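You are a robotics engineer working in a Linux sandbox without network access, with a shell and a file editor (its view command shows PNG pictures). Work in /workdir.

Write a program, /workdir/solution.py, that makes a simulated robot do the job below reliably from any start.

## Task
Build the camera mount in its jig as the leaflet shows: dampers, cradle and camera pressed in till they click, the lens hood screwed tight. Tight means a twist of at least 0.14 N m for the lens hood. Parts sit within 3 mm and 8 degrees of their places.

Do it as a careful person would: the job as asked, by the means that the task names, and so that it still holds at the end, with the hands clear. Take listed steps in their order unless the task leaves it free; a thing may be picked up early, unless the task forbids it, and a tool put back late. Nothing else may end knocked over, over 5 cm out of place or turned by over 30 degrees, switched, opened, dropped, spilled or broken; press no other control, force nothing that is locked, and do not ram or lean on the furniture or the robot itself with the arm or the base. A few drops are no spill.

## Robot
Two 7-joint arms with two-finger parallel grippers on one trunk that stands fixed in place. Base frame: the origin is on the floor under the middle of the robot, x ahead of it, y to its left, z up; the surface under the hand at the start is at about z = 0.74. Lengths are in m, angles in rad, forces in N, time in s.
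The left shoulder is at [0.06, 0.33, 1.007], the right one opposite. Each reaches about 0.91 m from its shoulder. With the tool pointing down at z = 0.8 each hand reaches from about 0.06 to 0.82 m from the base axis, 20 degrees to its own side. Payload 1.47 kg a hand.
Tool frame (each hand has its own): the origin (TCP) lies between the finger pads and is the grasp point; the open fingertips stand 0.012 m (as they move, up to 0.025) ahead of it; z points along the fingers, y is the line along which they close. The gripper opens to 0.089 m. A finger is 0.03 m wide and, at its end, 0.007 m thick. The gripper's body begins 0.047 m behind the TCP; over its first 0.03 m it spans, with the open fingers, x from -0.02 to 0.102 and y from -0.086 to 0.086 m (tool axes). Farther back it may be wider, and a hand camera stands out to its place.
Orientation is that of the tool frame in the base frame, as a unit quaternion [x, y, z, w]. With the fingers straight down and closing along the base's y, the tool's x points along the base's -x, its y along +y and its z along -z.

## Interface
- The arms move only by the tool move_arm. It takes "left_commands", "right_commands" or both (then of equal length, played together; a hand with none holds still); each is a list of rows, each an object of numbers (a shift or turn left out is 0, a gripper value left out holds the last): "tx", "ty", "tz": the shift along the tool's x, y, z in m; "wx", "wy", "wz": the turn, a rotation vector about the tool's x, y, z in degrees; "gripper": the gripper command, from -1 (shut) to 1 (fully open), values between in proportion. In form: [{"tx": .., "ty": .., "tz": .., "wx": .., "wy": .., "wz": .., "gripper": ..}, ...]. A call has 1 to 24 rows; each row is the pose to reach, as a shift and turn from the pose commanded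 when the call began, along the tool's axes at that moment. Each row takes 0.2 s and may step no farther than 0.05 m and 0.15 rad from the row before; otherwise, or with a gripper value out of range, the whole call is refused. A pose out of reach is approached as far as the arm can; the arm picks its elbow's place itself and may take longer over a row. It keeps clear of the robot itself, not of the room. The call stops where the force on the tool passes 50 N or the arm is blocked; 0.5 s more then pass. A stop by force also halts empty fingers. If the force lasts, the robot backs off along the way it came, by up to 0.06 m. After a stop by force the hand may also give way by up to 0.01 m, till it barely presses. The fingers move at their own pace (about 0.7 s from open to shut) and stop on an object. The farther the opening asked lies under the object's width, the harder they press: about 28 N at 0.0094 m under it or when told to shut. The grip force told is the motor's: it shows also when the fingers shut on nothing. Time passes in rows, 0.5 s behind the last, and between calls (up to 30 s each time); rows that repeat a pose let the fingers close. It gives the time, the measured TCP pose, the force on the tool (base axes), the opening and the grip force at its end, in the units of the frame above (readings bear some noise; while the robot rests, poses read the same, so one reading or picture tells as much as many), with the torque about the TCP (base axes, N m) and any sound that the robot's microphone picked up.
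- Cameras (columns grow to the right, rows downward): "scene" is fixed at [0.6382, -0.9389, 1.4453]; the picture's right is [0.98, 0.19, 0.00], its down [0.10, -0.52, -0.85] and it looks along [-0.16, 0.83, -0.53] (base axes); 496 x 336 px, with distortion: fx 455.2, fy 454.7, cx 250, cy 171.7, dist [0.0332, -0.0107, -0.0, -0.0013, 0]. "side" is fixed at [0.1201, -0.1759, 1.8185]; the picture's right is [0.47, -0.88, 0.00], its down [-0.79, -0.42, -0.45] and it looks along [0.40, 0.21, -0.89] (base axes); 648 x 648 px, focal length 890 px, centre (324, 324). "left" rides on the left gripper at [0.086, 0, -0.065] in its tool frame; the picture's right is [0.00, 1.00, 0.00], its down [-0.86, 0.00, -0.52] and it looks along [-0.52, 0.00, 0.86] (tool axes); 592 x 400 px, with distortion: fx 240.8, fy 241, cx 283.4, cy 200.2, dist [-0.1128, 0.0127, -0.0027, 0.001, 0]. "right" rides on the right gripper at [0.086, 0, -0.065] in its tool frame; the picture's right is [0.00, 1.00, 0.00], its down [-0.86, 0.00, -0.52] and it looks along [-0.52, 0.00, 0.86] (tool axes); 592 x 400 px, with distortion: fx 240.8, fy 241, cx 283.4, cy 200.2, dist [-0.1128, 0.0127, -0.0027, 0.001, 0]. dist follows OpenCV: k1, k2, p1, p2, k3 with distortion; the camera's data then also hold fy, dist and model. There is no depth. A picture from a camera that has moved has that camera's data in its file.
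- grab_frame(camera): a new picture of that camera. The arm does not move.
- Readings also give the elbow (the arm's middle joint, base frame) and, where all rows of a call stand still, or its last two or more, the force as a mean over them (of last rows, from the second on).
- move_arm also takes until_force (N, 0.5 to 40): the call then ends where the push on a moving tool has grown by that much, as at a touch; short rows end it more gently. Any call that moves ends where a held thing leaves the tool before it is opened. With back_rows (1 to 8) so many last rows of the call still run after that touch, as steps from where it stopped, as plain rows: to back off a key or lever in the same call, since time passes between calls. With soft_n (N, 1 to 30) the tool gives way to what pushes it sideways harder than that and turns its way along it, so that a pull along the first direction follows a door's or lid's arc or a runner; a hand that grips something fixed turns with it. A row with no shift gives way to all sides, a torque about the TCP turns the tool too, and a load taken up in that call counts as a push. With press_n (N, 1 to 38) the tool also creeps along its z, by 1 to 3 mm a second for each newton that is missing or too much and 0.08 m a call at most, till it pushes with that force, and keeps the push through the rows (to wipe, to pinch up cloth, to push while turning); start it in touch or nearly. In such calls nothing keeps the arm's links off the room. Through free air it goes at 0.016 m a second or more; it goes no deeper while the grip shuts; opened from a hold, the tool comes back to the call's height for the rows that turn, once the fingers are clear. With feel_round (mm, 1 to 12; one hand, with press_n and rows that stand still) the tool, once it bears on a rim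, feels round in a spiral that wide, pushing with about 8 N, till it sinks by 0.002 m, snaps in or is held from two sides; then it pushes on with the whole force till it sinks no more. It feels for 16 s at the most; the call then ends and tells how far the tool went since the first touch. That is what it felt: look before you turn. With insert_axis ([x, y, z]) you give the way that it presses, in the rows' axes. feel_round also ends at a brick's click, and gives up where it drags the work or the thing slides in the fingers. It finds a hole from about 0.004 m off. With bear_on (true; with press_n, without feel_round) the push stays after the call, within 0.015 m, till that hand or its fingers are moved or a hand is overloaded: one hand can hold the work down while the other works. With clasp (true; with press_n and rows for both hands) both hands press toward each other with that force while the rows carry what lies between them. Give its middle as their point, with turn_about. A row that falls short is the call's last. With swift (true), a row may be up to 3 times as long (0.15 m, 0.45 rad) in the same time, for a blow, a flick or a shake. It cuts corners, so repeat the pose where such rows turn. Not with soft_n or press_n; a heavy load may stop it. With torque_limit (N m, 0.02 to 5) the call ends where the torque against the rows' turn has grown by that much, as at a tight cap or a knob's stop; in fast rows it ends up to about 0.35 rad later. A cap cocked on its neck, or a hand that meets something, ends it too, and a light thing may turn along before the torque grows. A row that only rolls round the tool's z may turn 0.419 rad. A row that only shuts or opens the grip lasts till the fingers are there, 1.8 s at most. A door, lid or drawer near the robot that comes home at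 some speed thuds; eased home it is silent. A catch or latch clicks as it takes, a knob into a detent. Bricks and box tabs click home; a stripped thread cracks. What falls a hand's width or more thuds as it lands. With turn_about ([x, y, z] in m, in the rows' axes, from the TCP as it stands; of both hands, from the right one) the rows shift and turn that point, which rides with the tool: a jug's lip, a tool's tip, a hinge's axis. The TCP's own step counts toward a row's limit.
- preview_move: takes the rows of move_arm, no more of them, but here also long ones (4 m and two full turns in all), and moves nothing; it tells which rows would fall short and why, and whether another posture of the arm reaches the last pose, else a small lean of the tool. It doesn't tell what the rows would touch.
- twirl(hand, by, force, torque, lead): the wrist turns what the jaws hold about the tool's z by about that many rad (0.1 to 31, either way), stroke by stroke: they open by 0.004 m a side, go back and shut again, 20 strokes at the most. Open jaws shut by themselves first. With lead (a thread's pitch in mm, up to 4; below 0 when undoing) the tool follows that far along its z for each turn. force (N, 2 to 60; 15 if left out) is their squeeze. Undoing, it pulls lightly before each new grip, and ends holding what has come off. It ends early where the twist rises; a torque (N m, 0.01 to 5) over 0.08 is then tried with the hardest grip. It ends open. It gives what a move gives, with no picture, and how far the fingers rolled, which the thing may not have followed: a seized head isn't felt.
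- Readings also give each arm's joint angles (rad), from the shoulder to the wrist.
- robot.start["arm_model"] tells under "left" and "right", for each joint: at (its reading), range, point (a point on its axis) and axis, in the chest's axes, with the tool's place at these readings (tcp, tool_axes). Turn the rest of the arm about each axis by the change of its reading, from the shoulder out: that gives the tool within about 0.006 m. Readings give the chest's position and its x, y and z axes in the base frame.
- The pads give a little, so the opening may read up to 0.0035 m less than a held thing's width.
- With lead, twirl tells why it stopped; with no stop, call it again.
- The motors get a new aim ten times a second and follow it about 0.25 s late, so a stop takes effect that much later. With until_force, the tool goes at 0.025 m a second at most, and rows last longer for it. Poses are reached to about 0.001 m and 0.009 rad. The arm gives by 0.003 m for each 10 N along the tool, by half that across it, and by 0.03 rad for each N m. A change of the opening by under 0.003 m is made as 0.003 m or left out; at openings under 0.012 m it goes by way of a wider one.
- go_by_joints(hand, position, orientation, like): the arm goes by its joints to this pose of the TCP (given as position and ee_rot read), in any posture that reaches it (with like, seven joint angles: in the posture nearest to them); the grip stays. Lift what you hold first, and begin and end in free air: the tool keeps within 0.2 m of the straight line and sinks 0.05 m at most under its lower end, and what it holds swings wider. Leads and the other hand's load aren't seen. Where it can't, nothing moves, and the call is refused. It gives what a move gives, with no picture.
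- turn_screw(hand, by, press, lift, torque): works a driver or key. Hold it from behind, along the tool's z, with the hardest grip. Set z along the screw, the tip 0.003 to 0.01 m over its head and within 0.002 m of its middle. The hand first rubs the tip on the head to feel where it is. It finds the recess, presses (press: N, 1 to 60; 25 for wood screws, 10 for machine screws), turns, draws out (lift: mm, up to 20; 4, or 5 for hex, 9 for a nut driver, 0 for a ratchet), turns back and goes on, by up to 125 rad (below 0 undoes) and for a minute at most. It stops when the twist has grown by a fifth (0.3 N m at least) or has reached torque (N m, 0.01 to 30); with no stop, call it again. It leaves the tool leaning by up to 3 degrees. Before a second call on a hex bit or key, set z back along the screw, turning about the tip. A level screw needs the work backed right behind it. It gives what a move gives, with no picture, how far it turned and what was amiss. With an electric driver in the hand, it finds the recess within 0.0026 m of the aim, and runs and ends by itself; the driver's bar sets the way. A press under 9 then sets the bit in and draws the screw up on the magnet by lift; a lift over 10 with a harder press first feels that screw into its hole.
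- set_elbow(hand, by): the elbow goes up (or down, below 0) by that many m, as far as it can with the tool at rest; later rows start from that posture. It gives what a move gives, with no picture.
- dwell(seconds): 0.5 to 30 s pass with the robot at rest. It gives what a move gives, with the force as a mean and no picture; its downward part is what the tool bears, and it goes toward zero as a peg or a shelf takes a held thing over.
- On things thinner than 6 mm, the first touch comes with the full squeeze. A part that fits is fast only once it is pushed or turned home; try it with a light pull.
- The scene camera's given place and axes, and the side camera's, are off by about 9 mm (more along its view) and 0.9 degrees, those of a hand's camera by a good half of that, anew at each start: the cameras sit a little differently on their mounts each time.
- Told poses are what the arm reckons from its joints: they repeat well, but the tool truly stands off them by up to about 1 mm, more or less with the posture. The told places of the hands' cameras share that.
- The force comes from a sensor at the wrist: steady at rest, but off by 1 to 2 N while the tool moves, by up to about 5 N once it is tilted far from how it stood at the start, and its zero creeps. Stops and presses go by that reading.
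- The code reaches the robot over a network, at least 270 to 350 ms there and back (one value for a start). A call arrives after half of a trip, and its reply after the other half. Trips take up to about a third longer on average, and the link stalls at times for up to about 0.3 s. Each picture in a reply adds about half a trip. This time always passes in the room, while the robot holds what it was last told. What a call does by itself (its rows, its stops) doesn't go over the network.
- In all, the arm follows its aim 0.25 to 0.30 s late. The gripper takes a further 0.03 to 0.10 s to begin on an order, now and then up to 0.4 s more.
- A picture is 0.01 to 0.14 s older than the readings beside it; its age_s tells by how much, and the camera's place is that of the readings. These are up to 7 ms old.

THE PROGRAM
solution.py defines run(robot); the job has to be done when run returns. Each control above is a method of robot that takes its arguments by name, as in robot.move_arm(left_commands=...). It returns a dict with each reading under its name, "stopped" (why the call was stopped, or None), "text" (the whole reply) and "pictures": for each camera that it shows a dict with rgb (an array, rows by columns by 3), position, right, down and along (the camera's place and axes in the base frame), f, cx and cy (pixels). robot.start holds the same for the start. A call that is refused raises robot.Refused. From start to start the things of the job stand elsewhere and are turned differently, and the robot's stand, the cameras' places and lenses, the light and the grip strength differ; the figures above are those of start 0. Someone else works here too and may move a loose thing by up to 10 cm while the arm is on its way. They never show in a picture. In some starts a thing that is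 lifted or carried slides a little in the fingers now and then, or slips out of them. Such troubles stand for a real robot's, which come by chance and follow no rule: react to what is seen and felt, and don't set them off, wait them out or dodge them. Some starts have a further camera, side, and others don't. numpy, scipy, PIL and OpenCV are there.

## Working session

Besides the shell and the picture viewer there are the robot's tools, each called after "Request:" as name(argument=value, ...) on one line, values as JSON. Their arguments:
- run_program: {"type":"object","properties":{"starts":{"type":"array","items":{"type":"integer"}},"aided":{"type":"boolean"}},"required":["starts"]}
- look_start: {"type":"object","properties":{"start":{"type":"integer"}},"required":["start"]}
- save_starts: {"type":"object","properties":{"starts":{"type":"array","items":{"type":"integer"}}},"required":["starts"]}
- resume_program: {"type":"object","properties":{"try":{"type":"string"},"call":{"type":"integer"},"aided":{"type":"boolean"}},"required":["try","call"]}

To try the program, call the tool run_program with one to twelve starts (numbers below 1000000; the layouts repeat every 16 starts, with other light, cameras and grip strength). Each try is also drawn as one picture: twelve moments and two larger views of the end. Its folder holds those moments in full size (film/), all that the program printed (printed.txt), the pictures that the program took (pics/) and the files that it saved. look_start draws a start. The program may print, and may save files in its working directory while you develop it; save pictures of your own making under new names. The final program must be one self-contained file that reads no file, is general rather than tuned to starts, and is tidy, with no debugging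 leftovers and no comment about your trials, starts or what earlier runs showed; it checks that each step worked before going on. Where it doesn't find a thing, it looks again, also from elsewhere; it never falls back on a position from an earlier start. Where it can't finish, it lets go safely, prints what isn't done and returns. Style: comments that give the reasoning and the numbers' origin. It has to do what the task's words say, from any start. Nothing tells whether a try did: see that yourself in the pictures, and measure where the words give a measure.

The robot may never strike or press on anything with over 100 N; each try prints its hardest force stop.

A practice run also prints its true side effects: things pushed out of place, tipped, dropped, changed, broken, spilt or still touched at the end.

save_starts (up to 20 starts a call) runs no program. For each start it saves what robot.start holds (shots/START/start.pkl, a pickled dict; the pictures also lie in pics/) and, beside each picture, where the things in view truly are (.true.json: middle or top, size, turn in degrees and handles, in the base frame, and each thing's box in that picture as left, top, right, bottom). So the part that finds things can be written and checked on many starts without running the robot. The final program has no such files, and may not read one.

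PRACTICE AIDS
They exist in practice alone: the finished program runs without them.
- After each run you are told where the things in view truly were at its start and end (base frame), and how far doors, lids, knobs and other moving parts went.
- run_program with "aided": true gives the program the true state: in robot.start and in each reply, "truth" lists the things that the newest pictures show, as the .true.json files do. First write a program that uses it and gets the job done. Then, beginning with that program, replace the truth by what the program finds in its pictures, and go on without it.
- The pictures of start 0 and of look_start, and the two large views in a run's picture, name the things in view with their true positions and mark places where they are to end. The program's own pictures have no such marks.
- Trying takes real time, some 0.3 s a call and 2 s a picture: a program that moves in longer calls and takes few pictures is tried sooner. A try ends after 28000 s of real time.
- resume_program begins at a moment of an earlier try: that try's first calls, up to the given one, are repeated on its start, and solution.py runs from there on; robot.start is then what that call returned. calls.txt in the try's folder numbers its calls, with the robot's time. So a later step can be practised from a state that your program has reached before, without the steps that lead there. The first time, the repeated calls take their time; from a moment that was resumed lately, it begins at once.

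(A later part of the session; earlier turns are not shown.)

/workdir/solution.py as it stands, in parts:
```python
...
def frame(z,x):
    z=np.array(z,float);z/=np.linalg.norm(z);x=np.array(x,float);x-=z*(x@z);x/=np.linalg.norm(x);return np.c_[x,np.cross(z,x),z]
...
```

View /tmp/a.png

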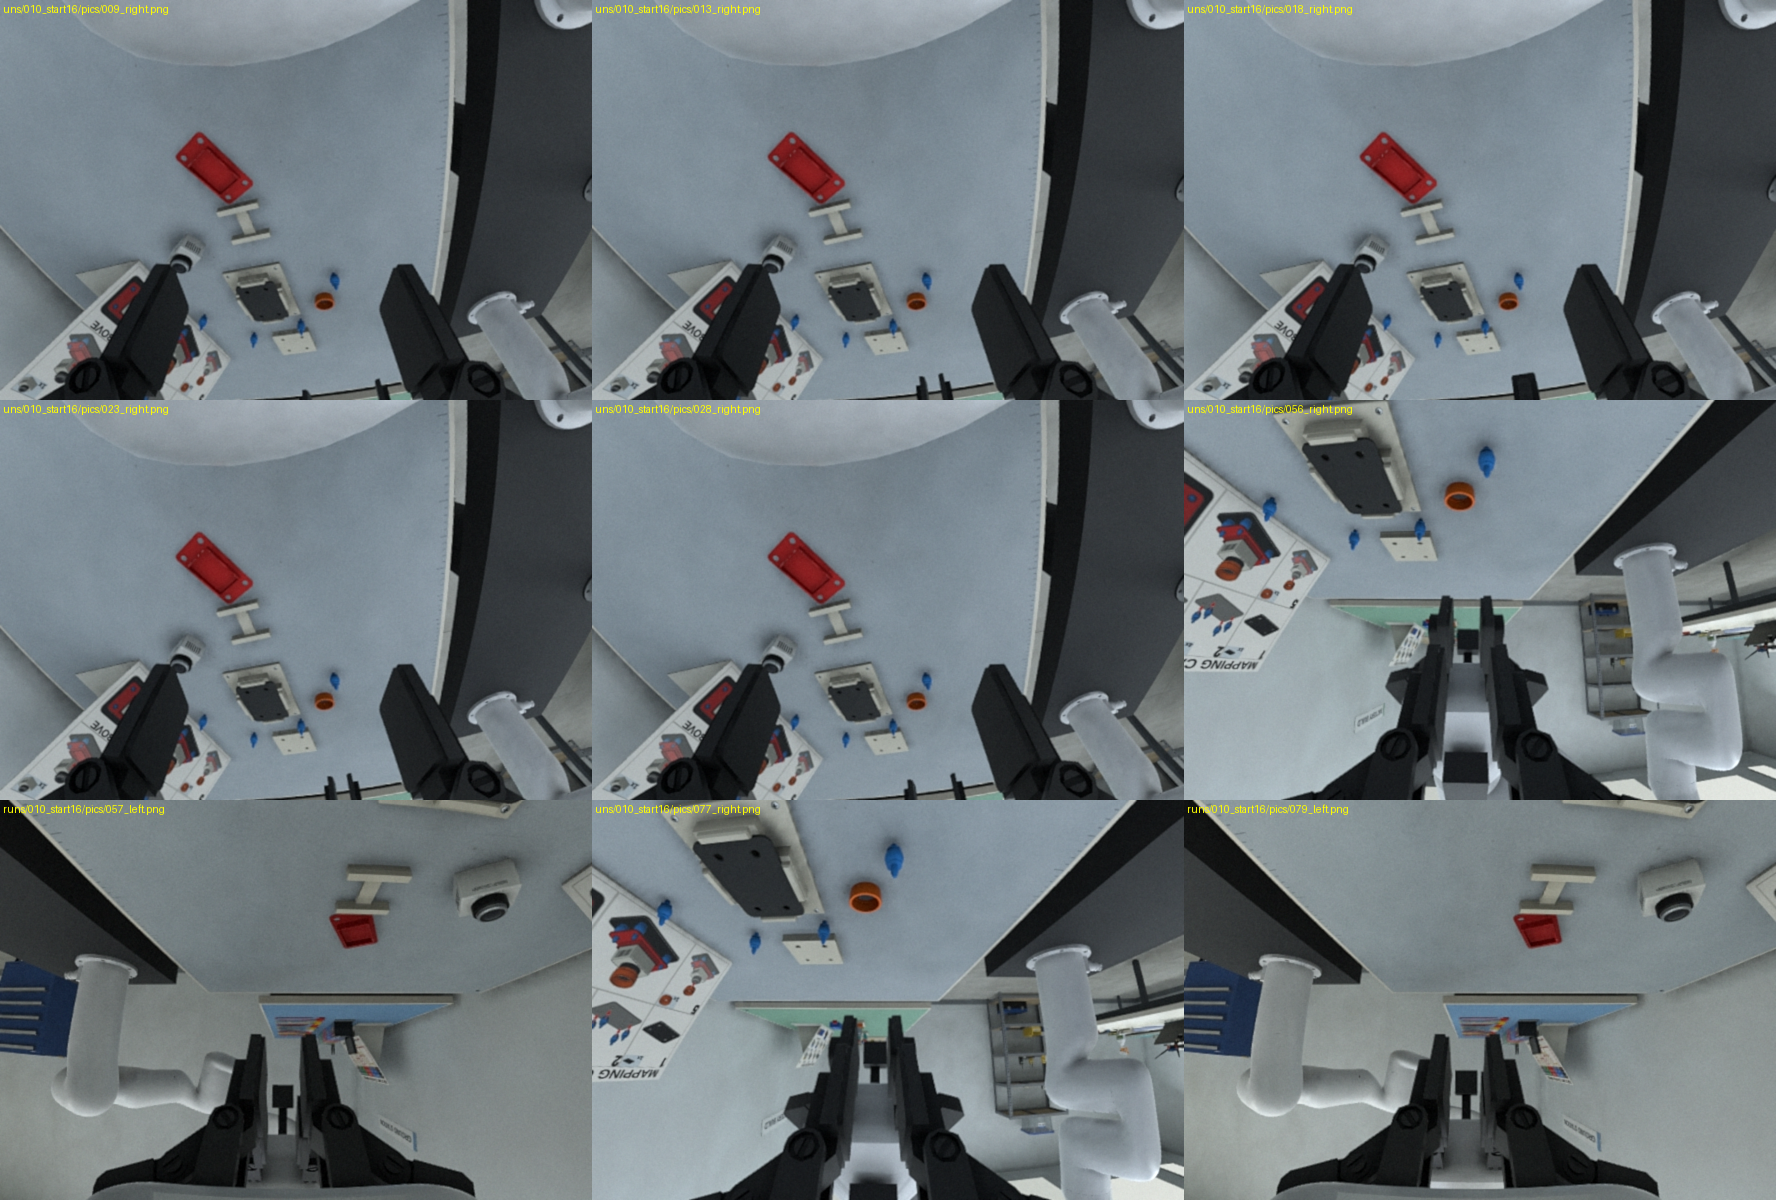

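View /workdir/runs/010_start16/film.png

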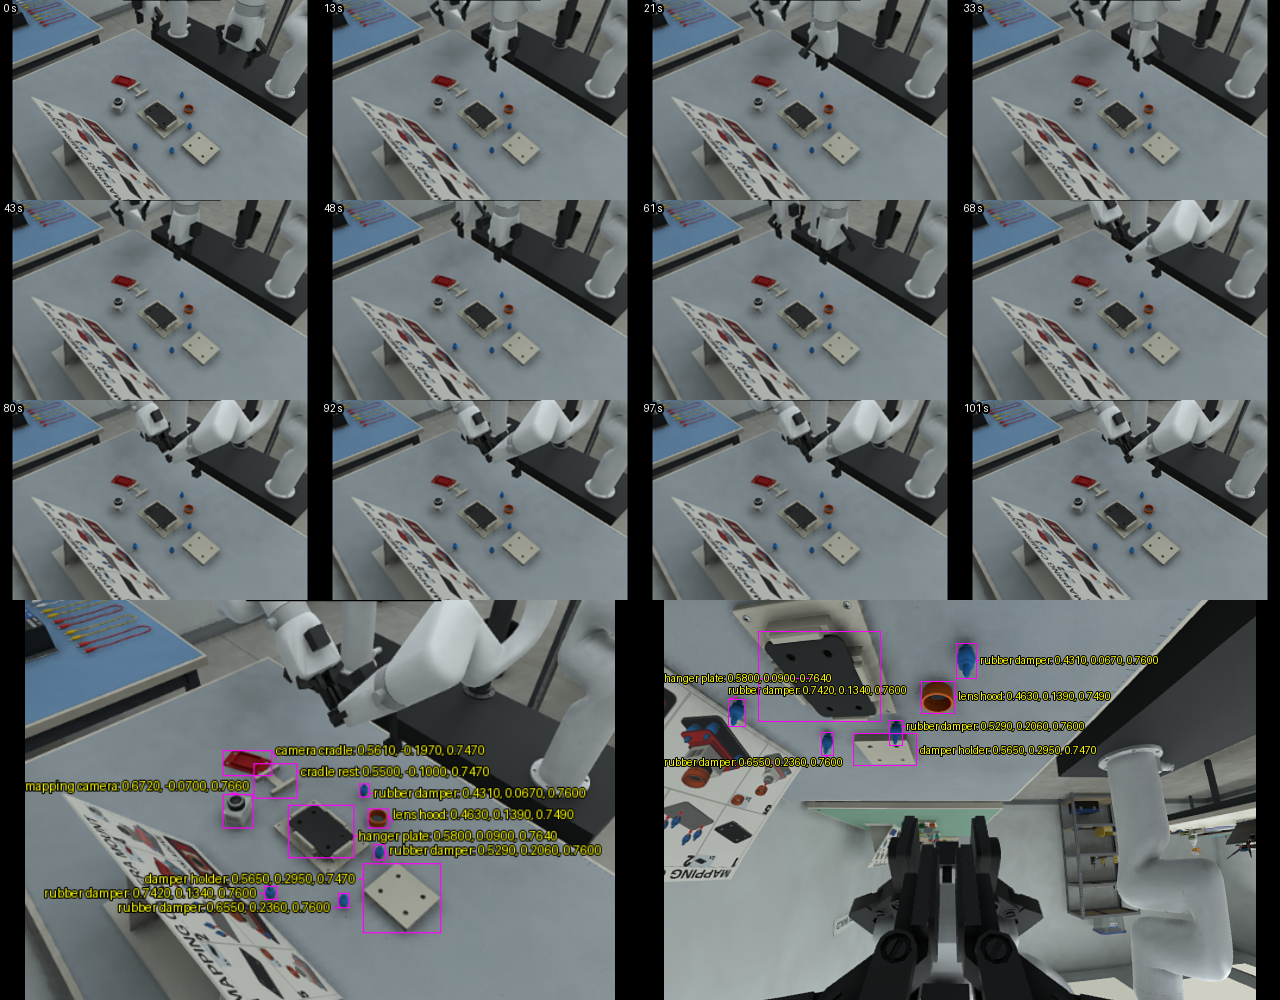

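```bash
cd /workdir; python3 - <<'E'
import pickle,numpy as np
L=pickle.load(open('runs/010_start16/log.pkl','rb'))
for l in L: st=l['state']; print(st['time_s'],st['right_joint angles'],st['right_elbow'],st['left_joint angles'],st.get('stops so far'))
for s in list(range(17))+[27,28]:
    d=pickle.load(open(f'shots/{s}/start.pkl','rb'));print(s,d['left_position'],d['left_joint angles'],d['right_position'],d['right_joint angles'])
E
sed -n 1,5p runs/010_start16/calls.txt; sed -n 22,34p runs/010_start16/calls.txt
```

```text
12.9 [2.712, -1.97, -0.468, 2.028, -1.525, 2.698, -3.058] [0.3321, -0.4281, 0.9362] [0.545, 0.012, 0.044, 2.077, -0.005, 1.047, -0.97] None
17.4 [2.712, -1.97, -0.468, 2.028, -1.524, 2.698, -3.058] [0.3321, -0.4281, 0.9362] [0.543, 0.014, 0.044, 2.077, 0.0, 1.049, -0.986] None
23.5 [2.712, -1.97, -0.468, 2.028, -1.524, 2.698, -3.058] [0.3321, -0.4281, 0.9362] [0.536, 0.016, 0.052, 2.073, -0.005, 1.052, 0.588] None
29.6 [2.712, -1.97, -0.468, 2.028, -1.524, 2.698, -3.058] [0.3321, -0.4281, 0.9362] [0.529, 0.012, 0.059, 2.077, 0.0, 1.051, 2.161] None
33.9 [2.712, -1.97, -0.468, 2.028, -1.524, 2.698, -3.058] [0.3321, -0.4281, 0.9362] [0.529, 0.016, 0.059, 2.073, 0.0, 1.051, 2.161] None
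76.9 [2.103, -1.583, -1.285, 2.288, -1.148, 1.042, 2.798] [0.2519, -0.5568, 1.018] [0.429, -0.04, 0.017, 2.311, 1.077, 0.813, 1.262] 1, the hardest at 58 N
76.9 [2.103, -1.583, -1.285, 2.288, -1.148, 1.042, 2.798] [0.2519, -0.5568, 1.018] [0.429, -0.04, 0.017, 2.311, 1.077, 0.813, 1.262] 1, the hardest at 58 N
97.0 [2.138, -1.588, -1.333, 2.286, -1.196, 1.0, 2.82] [0.261, -0.55, 1.0141] [0.429, -0.04, 0.017, 2.311, 1.077, 0.813, 1.262] 1, the hardest at 58 N
97.0 [2.138, -1.588, -1.333, 2.286, -1.196, 1.0, 2.82] [0.261, -0.55, 1.0141] [0.429, -0.04, 0.017, 2.311, 1.077, 0.813, 1.262] 1, the hardest at 58 N
100.4 [2.138, -1.588, -1.333, 2.286, -1.196, 1.0, 2.82] [0.261, -0.55, 1.0141] [0.429, -0.04, 0.017, 2.311, 1.077, 0.813, 1.262] 1, the hardest at 58 N
100.4 [2.138, -1.588, -1.333, 2.286, -1.196, 1.0, 2.82] [0.261, -0.55, 1.0141] [0.429, -0.04, 0.017, 2.311, 1.077, 0.813, 1.262] 1, the hardest at 58 N
0 [0.4497, 0.2172, 1.0139] [1.337, -0.421, -0.906, 2.145, -0.342, 1.285, -2.564] [0.3867, -0.5613, 1.0697] [-0.833, -0.271, 0.187, 2.021, 0.051, 1.388, 2.48]
1 [0.4039, 0.2259, 1.0348] [1.429, -0.703, -0.848, 2.211, -0.51, 1.459, -2.361] [0.386, -0.0695, 1.0626] [0.646, -0.209, 0.024, 1.99, 0.005, 1.361, -2.47]
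2 [0.4739, 0.2537, 1.023] [1.326, -0.389, -0.986, 2.073, -0.333, 1.304, -2.676] [0.43, -0.1716, 1.055] [1.471, -0.449, -0.869, 2.046, -0.344, 1.407, -2.429]
3 [0.3771, 0.1041, 1.085] [0.892, -0.309, -0.227, 2.009, -0.07, 1.435, -2.457] [0.4393, -0.2575, 1.0024] [1.487, -0.709, -1.021, 2.208, -0.599, 1.391, -2.426]
4 [0.3022, 0.6485, 1.063] [-0.588, -0.281, -0.286, 2.042, -0.08, 1.37, 2.292] [0.458, -0.069, 1.0101] [0.487, -0.005, 0.093, 1.922, 0.0, 1.223, -2.56]
5 [0.3744, 0.1153, 1.0848] [1.058, -0.36, -0.374, 2.033, -0.131, 1.445, -2.419] [0.4185, -0.1976, 1.0516] [1.415, -0.543, -0.831, 2.112, -0.396, 1.429, -2.417]
6 [0.4355, 0.1569, 1.0138] [0.691, -0.22, -0.237, 2.131, -0.054, 1.225, -2.663] [0.4315, -0.1669, 1.0332] [1.442, -0.414, -0.867, 2.096, -0.321, 1.333, -2.445]
7 [0.3885, 0.252, 1.1035] [0.6, -0.489, -0.271, 2.093, -0.126, 1.524, -2.775] [0.4364, -0.1548, 1.054] [1.503, -0.384, -0.895, 2.011, -0.304, 1.386, -2.44]
8 [0.38, 0.0948, 1.0881] [0.874, -0.279, -0.202, 1.976, -0.056, 1.442, -2.456] [0.3871, -0.2542, 1.1044] [1.318, -0.719, -0.707, 2.07, -0.445, 1.649, -2.433]
9 [0.4544, 0.6631, 1.0828] [-0.469, 0.138, -0.255, 1.546, 0.035, 1.461, 2.416] [0.4124, -0.2098, 1.0495] [1.388, -0.588, -0.813, 2.143, -0.421, 1.44, -2.417]
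10 [0.4256, 0.1816, 1.0478] [1.082, -0.356, -0.59, 2.1, -0.201, 1.346, -2.574] [0.4572, -0.6598, 1.0745] [-0.483, 0.134, -0.23, 1.574, 0.031, 1.436, 2.426]
11 [0.432, 0.165, 1.0518] [0.696, -0.255, -0.246, 2.054, -0.063, 1.333, -2.67] [0.4403, -0.2259, 1.0508] [1.663, -0.735, -1.009, 2.053, -0.602, 1.546, -2.328]
12 [0.4331, 0.1635, 1.0637] [0.693, -0.248, -0.239, 2.014, -0.059, 1.368, -2.669] [0.334, -0.6228, 1.0179] [-0.761, -0.258, -0.051, 2.161, -0.014, 1.237, 2.332]
13 [0.3799, 0.2638, 1.0851] [1.433, -0.866, -0.757, 2.138, -0.557, 1.688, -2.33] [0.3838, -0.0775, 1.0894] [0.759, -0.229, -0.084, 1.93, -0.019, 1.44, -2.463]
14 [0.4404, 0.2785, 1.0128] [1.293, -0.602, -0.934, 2.203, -0.485, 1.354, -2.574] [0.4443, -0.13, 1.0224] [0.941, -0.166, -0.429, 2.044, -0.072, 1.25, -2.599]
15 [0.4038, 0.2262, 1.0381] [0.646, -0.429, -0.291, 2.234, -0.122, 1.321, -2.735] [0.4389, -0.1466, 1.0649] [1.511, -0.349, -0.897, 1.963, -0.276, 1.407, -2.449]
16 [0.3956, 0.2399, 1.0386] [0.628, -0.471, -0.297, 2.262, -0.138, 1.337, -2.747] [0.4433, -0.135, 1.0158] [1.007, -0.183, -0.496, 2.072, -0.093, 1.23, -2.592]
27 [0.4521, 0.0974, 1.0157] [0.483, -0.07, 0.051, 1.977, 0.003, 1.236, -2.609] [0.354, -0.1671, 1.1018] [1.112, -0.538, -0.436, 2.096, -0.216, 1.541, -2.405]
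28 [0.4308, 0.1695, 1.0707] [1.134, -0.321, -0.614, 2.005, -0.185, 1.407, -2.566] [0.3335, -0.6226, 1.0654] [-0.969, -0.271, 0.131, 2.035, 0.035, 1.374, 2.292]
1 3.2 s move_arm
2 7.1 s move_arm
3 8.9 s move_arm
4 10.6 s move_arm
5 11.6 s move_arm
22 33.9 s dwell
23 34.2 s grab_frame
24 37.6 s move_arm
25 40.9 s move_arm
26 41.9 s move_arm
27 43.0 s move_arm
28 48.0 s move_arm
29 50.0 s move_arm
30 54.9 s move_arm
31 58.0 s move_arm
32 61.2 s move_arm
33 63.3 s move_arm
34 64.5 s move_arm
```

```bash
cd /workdir; cat > dev/p0_head.py <<'E'
"""Build the mapping-camera mount in its jig: four dampers, cradle, camera, lens hood.

Each hand camera is first calibrated on the hanger plate.  Every part is then found by
colour and shape, measured by fitting its model to close pictures, gripped with a grasp
that is checked for reach and clearance, measured again in the hand, and pressed home
(or screwed tight) under force control.  Lengths are in m, forces in N, angles in degrees
unless they are joint angles; poses are 4 x 4 matrices in the base frame.
"""
import cv2
import numpy as np
from scipy import ndimage
from scipy.optimize import least_squares
from scipy.spatial.transform import Rotation

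MM = 0.001
UP = np.array([0.0, 0.0, 1.0])
SIDE = {"left": 1, "right": -1}
OTHER = {"left": "right", "right": "left"}


class Setback(Exception):
    """A step went wrong in a way that looking again and retrying may mend."""


# ---------------------------------------------------------------- poses

def pose(position=(0, 0, 0), rotation=np.eye(3)):
    T = np.eye(4)
    T[:3, :3], T[:3, 3] = rotation, position
    return T


def inv(T):
    return pose(-T[:3, :3].T @ T[:3, 3], T[:3, :3].T)


def apply(T, points):
    return np.asarray(points) @ T[:3, :3].T + T[:3, 3]


def shifted(T, by):
    return pose(T[:3, 3] + by, T[:3, :3])


def unit(v):
    return v / np.maximum(np.linalg.norm(v, axis=-1, keepdims=True), 1e-12)


def rot(vector):
    """Rotation matrix of a rotation vector in rad."""
    return cv2.Rodrigues(np.array(vector, float))[0]


def rotvec(R):
    return Rotation.from_matrix(R).as_rotvec()


def about(axis, degrees):
    return rot(np.radians(degrees) * np.eye(3)["xyz".index(axis)])


def swing(a, b):
    """The least rotation that takes the unit vector a to b."""
    axis = np.cross(a, b)
    if np.linalg.norm(axis) < 1e-9:
        axis = np.cross(a, np.eye(3)[np.argmin(np.abs(a))])
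    return rot(unit(axis) * np.arccos(np.clip(a @ b, -1, 1)))


def angle(a, b):
    return np.degrees(np.arccos(np.clip(unit(a) @ unit(b), -1, 1)))


def wrap(degrees, period=360):
    return (degrees + period / 2) % period - period / 2


DOWN = np.diag([-1.0, 1.0, -1.0])   # fingers down, closing along y, hand camera toward the robot


def attitude(yaw, pitch=0):
    """The tool pointing down, turned by yaw and pitched about its closing line (> 0: camera side up)."""
    return about("z", yaw) @ DOWN @ about("y", pitch)


def yaw_and_lean(R):
    """Split a tool orientation into a yaw and the lean (rotation vector) that rides with it."""
    level = swing(R[:, 2], -UP) @ R @ DOWN
    yaw = np.degrees(np.arctan2(level[1, 0], level[0, 0]))
    return yaw, rotvec(about("z", -yaw) @ R @ DOWN)


def between(A, B, turn, s):
    """The pose a share s of the way from A to B, with the yaw changing by `turn` in all."""
    (yaw, lean_a), (_, lean_b) = yaw_and_lean(A[:3, :3]), yaw_and_lean(B[:3, :3])
    R = about("z", yaw + s * turn) @ rot(lean_a + s * (lean_b - lean_a)) @ DOWN
    return pose(A[:3, 3] + s * (B[:3, 3] - A[:3, 3]), R)

E
cat > dev/p1_arm.py <<'E'

# ---------------------------------------------------------------- the arms

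FULL_GAP = 0.0888


def fingertip(gap):
    """How far the fingertips stand ahead of the TCP: 12 mm open, 25 mm at most.

    They swing on links 55 mm long, which stand parallel to the tool at a gap of 18 mm.
    """
    return np.sqrt(0.055 ** 2 - (gap / 2 - 0.009) ** 2) - 0.030


class Arm:
    """One arm: its kinematics, its readings and its moves."""

    def __init__(self, robot, name):
        self.robot, self.name, self.side = robot, name, SIDE[name]
        self.reply = robot.start
        model, chest = robot.start["arm_model"][name], np.array(robot.start["chest position"])
        self.q0 = np.array(model["at"])
        self.points = np.array(model["point"]) + chest
        self.axes = unit(np.array(model["axis"]))
        self.tool0 = pose(model["tcp"] + chest, Rotation.from_matrix(np.array(model["tool_axes"]).T).as_matrix())
        self.shoulder = self.points[0]
        self.sounds = []
        self.mount = np.zeros(6)        # the hand camera's true place against the told one
        self.parked = False

    # -- readings

    def read(self, key):
        return np.array(self.reply[f"{self.name}_{key}"], float)

    @property
    def tool(self):
        return pose(self.read("position"), Rotation.from_quat(self.read("ee_rot")).as_matrix())

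    @property
    def joints(self):
        return self.read("joint angles")

    @property
    def gap(self):
        return float(self.read("finger_gap"))

    @property
    def force(self):
        return self.read("mean force" if f"{self.name}_mean force" in self.reply else "wrist_force")

    # -- kinematics

    def forward(self, q):
        """The tool's pose and each joint's point and axis at the joint angles q."""
        R, t = np.eye(3), np.zeros(3)
        points, axes = np.empty((7, 3)), np.empty((7, 3))
        for i, change in enumerate(q - self.q0):
            points[i], axes[i] = R @ self.points[i] + t, R @ self.axes[i]
            R = R @ rot(self.axes[i] * change)
            t = points[i] - R @ self.points[i]
        return pose(t, R) @ self.tool0, points, axes

    def jacobian(self, q):
        T, points, axes = self.forward(q)
        return T, np.vstack([np.cross(axes, T[:3, 3] - points).T, axes.T])

    def bearing(self, T):
        return np.degrees(np.arctan2(T[1, 3] - self.shoulder[1], T[0, 3] - self.shoulder[0]))

    def posture(self, T):
        """Joint angles that reach T with the elbow straight up (joint 3 at 0), or None.

        The bounds keep 13 mm short of the stretched arm (joint 4), away from the straight
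        wrist (joint 6) and 0.2 rad inside the roll's range: at that limit the arm would
        swing its elbow far round, toward the robot itself.
        """
        if np.linalg.norm(T[:3, 3] - 0.247 * T[:3, 2] - self.shoulder) > 0.725:
            return None                 # the wrist, 0.247 behind the TCP, is beyond the links' sum
        bearing = self.bearing(T)
        roll = wrap(yaw_and_lean(T[:3, :3])[0] - bearing - 180)
        q = np.array([-self.side * np.radians(bearing), 0.5, 0, 1.6, 0, 1.1, self.side * np.radians(roll)])
        free = [0, 1, 3, 4, 5, 6]
        for _ in range(25):
            now, J = self.jacobian(q)
            miss = np.r_[T[:3, 3] - now[:3, 3], rotvec(T[:3, :3] @ now[:3, :3].T)]
            if np.abs(miss).max() < 2e-4:
                q[6] = (q[6] + np.pi) % (2 * np.pi) - np.pi
                easy = 0.8 < q[3] < 2.75 and abs(q[4]) < 1.7 and 0.35 < q[5] < 2.7 and abs(q[6]) < 2.85
                return q if easy else None
            J = J[:, free]
            step = np.linalg.solve(J.T @ J + 1e-5 * np.eye(6), J.T @ miss)
            q[free] += step / max(1, np.abs(step).max() / 0.4)
        return None

    def turn_between(self, A, roll, B):
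        """The change of yaw from A (reached with joint 7 at `roll`) to B that stays within its range."""
        q = self.posture(B)
        change = wrap(yaw_and_lean(B[:3, :3])[0] - yaw_and_lean(A[:3, :3])[0])
        if q is None:
            return change
        wanted = self.side * np.degrees(q[6] - roll) + self.bearing(B) - self.bearing(A)
        return wanted + wrap(change - wanted)

    # -- moves

    def call(self, control, **arguments):
        self.reply = getattr(self.robot, control)(**arguments)
        self.parked = False
        if "heard" in self.reply:
            self.sounds.append(str(self.reply["heard"]))
        return self.reply["stopped"]

    def rows(self, steps, **options):
        """Play poses that are given relative to the commanded pose; returns why the call stopped."""
        rows = [dict(zip(("tx", "ty", "tz", "wx", "wy", "wz"),
                         map(float, np.r_[S[:3, 3], np.degrees(rotvec(S[:3, :3]))]))) for S in steps]
        return self.call("move_arm", **{self.name + "_commands": rows}, **options)

    def nudge(self, by, step=2 * MM, **options):
        """Shift the commanded pose (base axes), whatever load bends the arm at the moment."""
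        by = self.tool[:3, :3].T @ by
        n = int(np.clip(np.ceil(np.linalg.norm(by) / step), 1, 22))
        return self.rows([pose(by * min(i / n, 1)) for i in range(1, n + 3)], **options)

    def line(self, goal, step=0.035):
        """Go straight to a pose through free air, easing in and out."""
        start = self.tool
        turn = self.turn_between(start, self.joints[6], goal)
        lean = np.linalg.norm(yaw_and_lean(goal[:3, :3])[1] - yaw_and_lean(start[:3, :3])[1])
        # Rows may step 0.05 m and 0.15 rad; a call holds 24 rows and here stays under half a turn.
        n = int(max(np.linalg.norm(goal[:3, 3] - start[:3, 3]) / step, (abs(np.radians(turn)) + lean) / 0.14)) + 1
        shares = np.cumsum(np.r_[0.5, np.ones(n - 1), 0.5]) / n
        for part in np.array_split(shares, len(shares) // 21 + 1):
            path = [between(start, goal, turn, s) for s in part]
            origin = start if part[0] == shares[0] else reached
            stopped = self.rows([inv(origin) @ T for T in path])
            reached = path[-1]
            if stopped:
                raise Setback(f"the {self.name} arm was {stopped}")
        miss = inv(self.tool) @ goal
        if np.linalg.norm(miss[:3, 3]) > 6 * MM or np.linalg.norm(rotvec(miss[:3, :3])) > 0.06:
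            raise Setback(f"the {self.name} arm fell short of its goal")

    def rest(self, seconds=0.5):
        self.call("dwell", seconds=seconds)

    def settle(self, goal):
        """Take out the last millimetre: moves end about that far off while the arm still creeps."""
        for _ in range(3):
            self.rest()
            miss = inv(self.tool) @ goal
            if np.linalg.norm(miss[:3, 3]) < 0.35 * MM and np.linalg.norm(rotvec(miss[:3, :3])) < 0.006:
                return
            self.rows([miss])
        self.rest()

    def grip(self, gap):
        """Open to that gap; 0 shuts with the full squeeze."""
        command = float(np.clip(2 * gap / FULL_GAP - 1, -1, 1))
        self.call("move_arm", **{self.name + "_commands": [{"gripper": command}]})

    def by_joints(self, goal):
        self.call("go_by_joints", hand=self.name, position=goal[:3, 3].tolist(),
                  orientation=Rotation.from_matrix(goal[:3, :3]).as_quat().tolist(),
                  like=self.posture(goal).tolist())

    def look(self):
        """A picture from rest, as it is older than the pose that comes with it."""
        if self.name + "_mean force" not in self.reply:
            self.rest()
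        return View(self.robot.grab_frame(camera=self.name)["pictures"][self.name], self)

E
cat > dev/collect1.py <<'E'
import pickle
class View:
    def __init__(s,pic,arm): s.pic=pic
def look_pose(target,yaw,pitch,dist,row):
    R=attitude(yaw,pitch); a=np.radians(31.13)+np.arctan((row-200)/241)
    p=np.array([0.086,0,-0.065])+dist*np.array([-np.sin(a),0,np.cos(a)])
    return pose(target-R@p,R)
def run(robot):
    A={h:Arm(robot,h) for h in SIDE}; log=[]
    def park(a): return pose((0.45,a.side*0.66,1.05),attitude(180+a.side*40))
    def snap(a,tag):
        a.rest(); r=robot.grab_frame(camera=a.name)
        log.append(dict(tag=tag,cam=a.name,pic=r['pictures'][a.name],tool=a.tool,gap=a.gap,q=a.joints,truth=r.get('truth')))
        print(tag,a.name,a.reply['time_s'],a.joints,np.round(a.posture(a.tool),2) if a.posture(a.tool) is not None else None)
    T=[t for t in robot.start['truth'] if t['name']=='hanger plate'][0]
    P=np.array(T['centre'])+[0,0,0.002]
    for a in A.values():
        a.by_joints(park(a)); print('park',a.reply['time_s'],a.joints,a.reply['stopped'])
    for a in A.values():
        s=a.side; a.reply=robot.dwell(seconds=0.5)
        for y in (0.33,0.17,0.0):
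            G=look_pose(np.array([0.56,s*y,0.74]),180+s*90,20,0.38,153); a.line(G); snap(a,'survey')
        for yaw,pitch,dist,row in ((90,10,0.21,170),(130,-10,0.19,150),(45,15,0.19,190),(-50,0,0.23,110),(-90,20,0.18,170),(-100,-10,0.2,150)):
            G=look_pose(P,180+s*yaw,pitch,dist,row)
            if a.posture(G) is None: print('no',yaw,pitch); continue
            a.line(G); snap(a,'calib')
        a.line(shifted(a.tool,[0,0,0.1])); a.line(park(a))
    pickle.dump(log,open('log.pkl','wb'))
E
cat dev/p0_head.py dev/p1_arm.py dev/collect1.py > solution.py; python3 - <<'E'
import pickle,time,numpy as np
exec(open('solution.py').read())
class R: start=pickle.load(open('shots/16/start.pkl','rb'))
for h in SIDE:
    a=Arm(R,h); print(np.round(a.forward(a.joints)[0][:3,3],4),a.tool[:3,3])
    t=time.time()
    for P in ([0.58,0.09,0.766],[0.68,0.04,0.766],[0.63,-0.11,0.766]):
      for yaw,pitch,dist,row in ((90,10,0.21,170),(130,-10,0.19,150),(45,15,0.19,190),(-50,0,0.23,110),(-90,20,0.18,170),(-100,-10,0.2,150)):
        G=look_pose(np.array(P),180+a.side*yaw,pitch,dist,row); q=a.posture(G); print(np.round(G[:3,3],3),None if q is None else np.round(q,2))
    print(time.time()-t)
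    for y in (0.33,0.17,0.0):
        G=look_pose(np.array([0.56,a.side*y,0.74]),180+a.side*90,20,0.38,153); print(G[:3,3],a.posture(G))
E
```

```text
[0.3954 0.2405 1.0386] [0.3956 0.2399 1.0386]
[0.58  0.068 0.891] [ 0.52  0.51  0.    1.55 -0.16  1.17  2.17]
[0.582 0.088 0.882] [0.41 0.33 0.   1.91 0.11 0.75 2.6 ]
[0.565 0.075 0.866] [ 0.55  0.39  0.    1.86 -0.34  0.86  1.55]
[0.552 0.123 0.927] [ 0.4   0.25  0.    1.85 -0.    1.05 -0.47]
[0.58  0.136 0.855] [ 0.25  0.36  0.    1.94  0.48  0.8  -1.65]
[0.58  0.088 0.891] [ 0.5   0.46  0.    1.65 -0.19  1.1  -1.16]
[0.68  0.018 0.891] None
[0.682 0.038 0.882] [0.42 0.71 0.   1.31 0.09 0.96 2.64]
[0.665 0.025 0.866] [ 0.54  0.78  0.    1.24 -0.29  1.08  1.46]
[0.652 0.073 0.927] [ 0.41  0.65  0.    1.24 -0.    1.25 -0.46]
[0.68  0.086 0.855] [ 0.28  0.72  0.    1.39  0.41  0.98 -1.51]
[0.68  0.038 0.891] [ 0.5   0.96  0.    0.81 -0.17  1.43 -1.22]
[ 0.63  -0.132  0.891] None
[ 0.632 -0.112  0.882] None
[ 0.615 -0.125  0.866] None
[ 0.602 -0.077  0.927] [ 0.64  0.82  0.    0.95 -0.    1.37 -0.23]
[ 0.63  -0.064  0.855] [ 0.53  0.76  0.    1.34  0.39  0.9  -1.26]
[ 0.63  -0.112  0.891] None
0.022315025329589844
[0.56       0.27204546 1.02950573] [ 0.26897921  0.14414761  0.          1.70415596 -0.34124222  1.3998853
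  1.91648227]
[0.56       0.11204546 1.02950573] [ 0.54414185  0.38626681  0.          1.35956891 -0.29706387  1.58144712
  2.13965126]
[ 0.56       -0.05795454  1.02950573] None
[ 0.4434 -0.1346  1.0159] [ 0.4433 -0.135   1.0158]
[0.58  0.112 0.891] None
[0.582 0.092 0.882] None
[0.565 0.105 0.866] [ 0.79  0.79  0.    1.2  -0.29  1.17  1.69]
[0.552 0.057 0.927] [ 0.67  0.57  0.    1.37 -0.    1.2  -0.21]
[0.58  0.044 0.855] [ 0.55  0.57  0.    1.65  0.43  0.78 -1.31]
[0.58  0.092 0.891] [ 0.73  0.92  0.    0.88 -0.15  1.44 -0.98]
[0.68  0.062 0.891] None
[0.682 0.042 0.882] [0.52 0.89 0.   1.02 0.07 1.08 2.76]
[0.665 0.055 0.866] None
[0.652 0.007 0.927] [ 0.52  0.84  0.    0.92 -0.    1.38 -0.36]
[ 0.68  -0.006  0.855] [ 0.39  0.82  0.    1.22  0.39  1.   -1.37]
[0.68  0.042 0.891] None
[ 0.63  -0.088  0.891] [ 0.46  0.64  0.    1.35 -0.17  1.23  2.09]
[ 0.632 -0.108  0.882] [0.35 0.46 0.   1.72 0.12 0.81 2.54]
[ 0.615 -0.095  0.866] [ 0.48  0.49  0.    1.71 -0.32  0.89  1.46]
[ 0.602 -0.143  0.927] [ 0.33  0.38  0.    1.66 -0.    1.1  -0.54]
[ 0.63  -0.156  0.855] [ 0.19  0.5   0.    1.74  0.45  0.89 -1.66]
[ 0.63  -0.108  0.891] [ 0.43  0.58  0.    1.46 -0.18  1.16 -1.24]
0.029532670974731445
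[ 0.56       -0.27204546  1.02950573] [ 0.26920205  0.14366707  0.          1.70461116 -0.34117019  1.39996925
  1.91667314]
[ 0.56       -0.11204546  1.02950573] [ 0.54437501  0.38585576  0.          1.35999448 -0.29695645  1.58148464
  2.13986024]
[0.56       0.05795454 1.02950573] None
```

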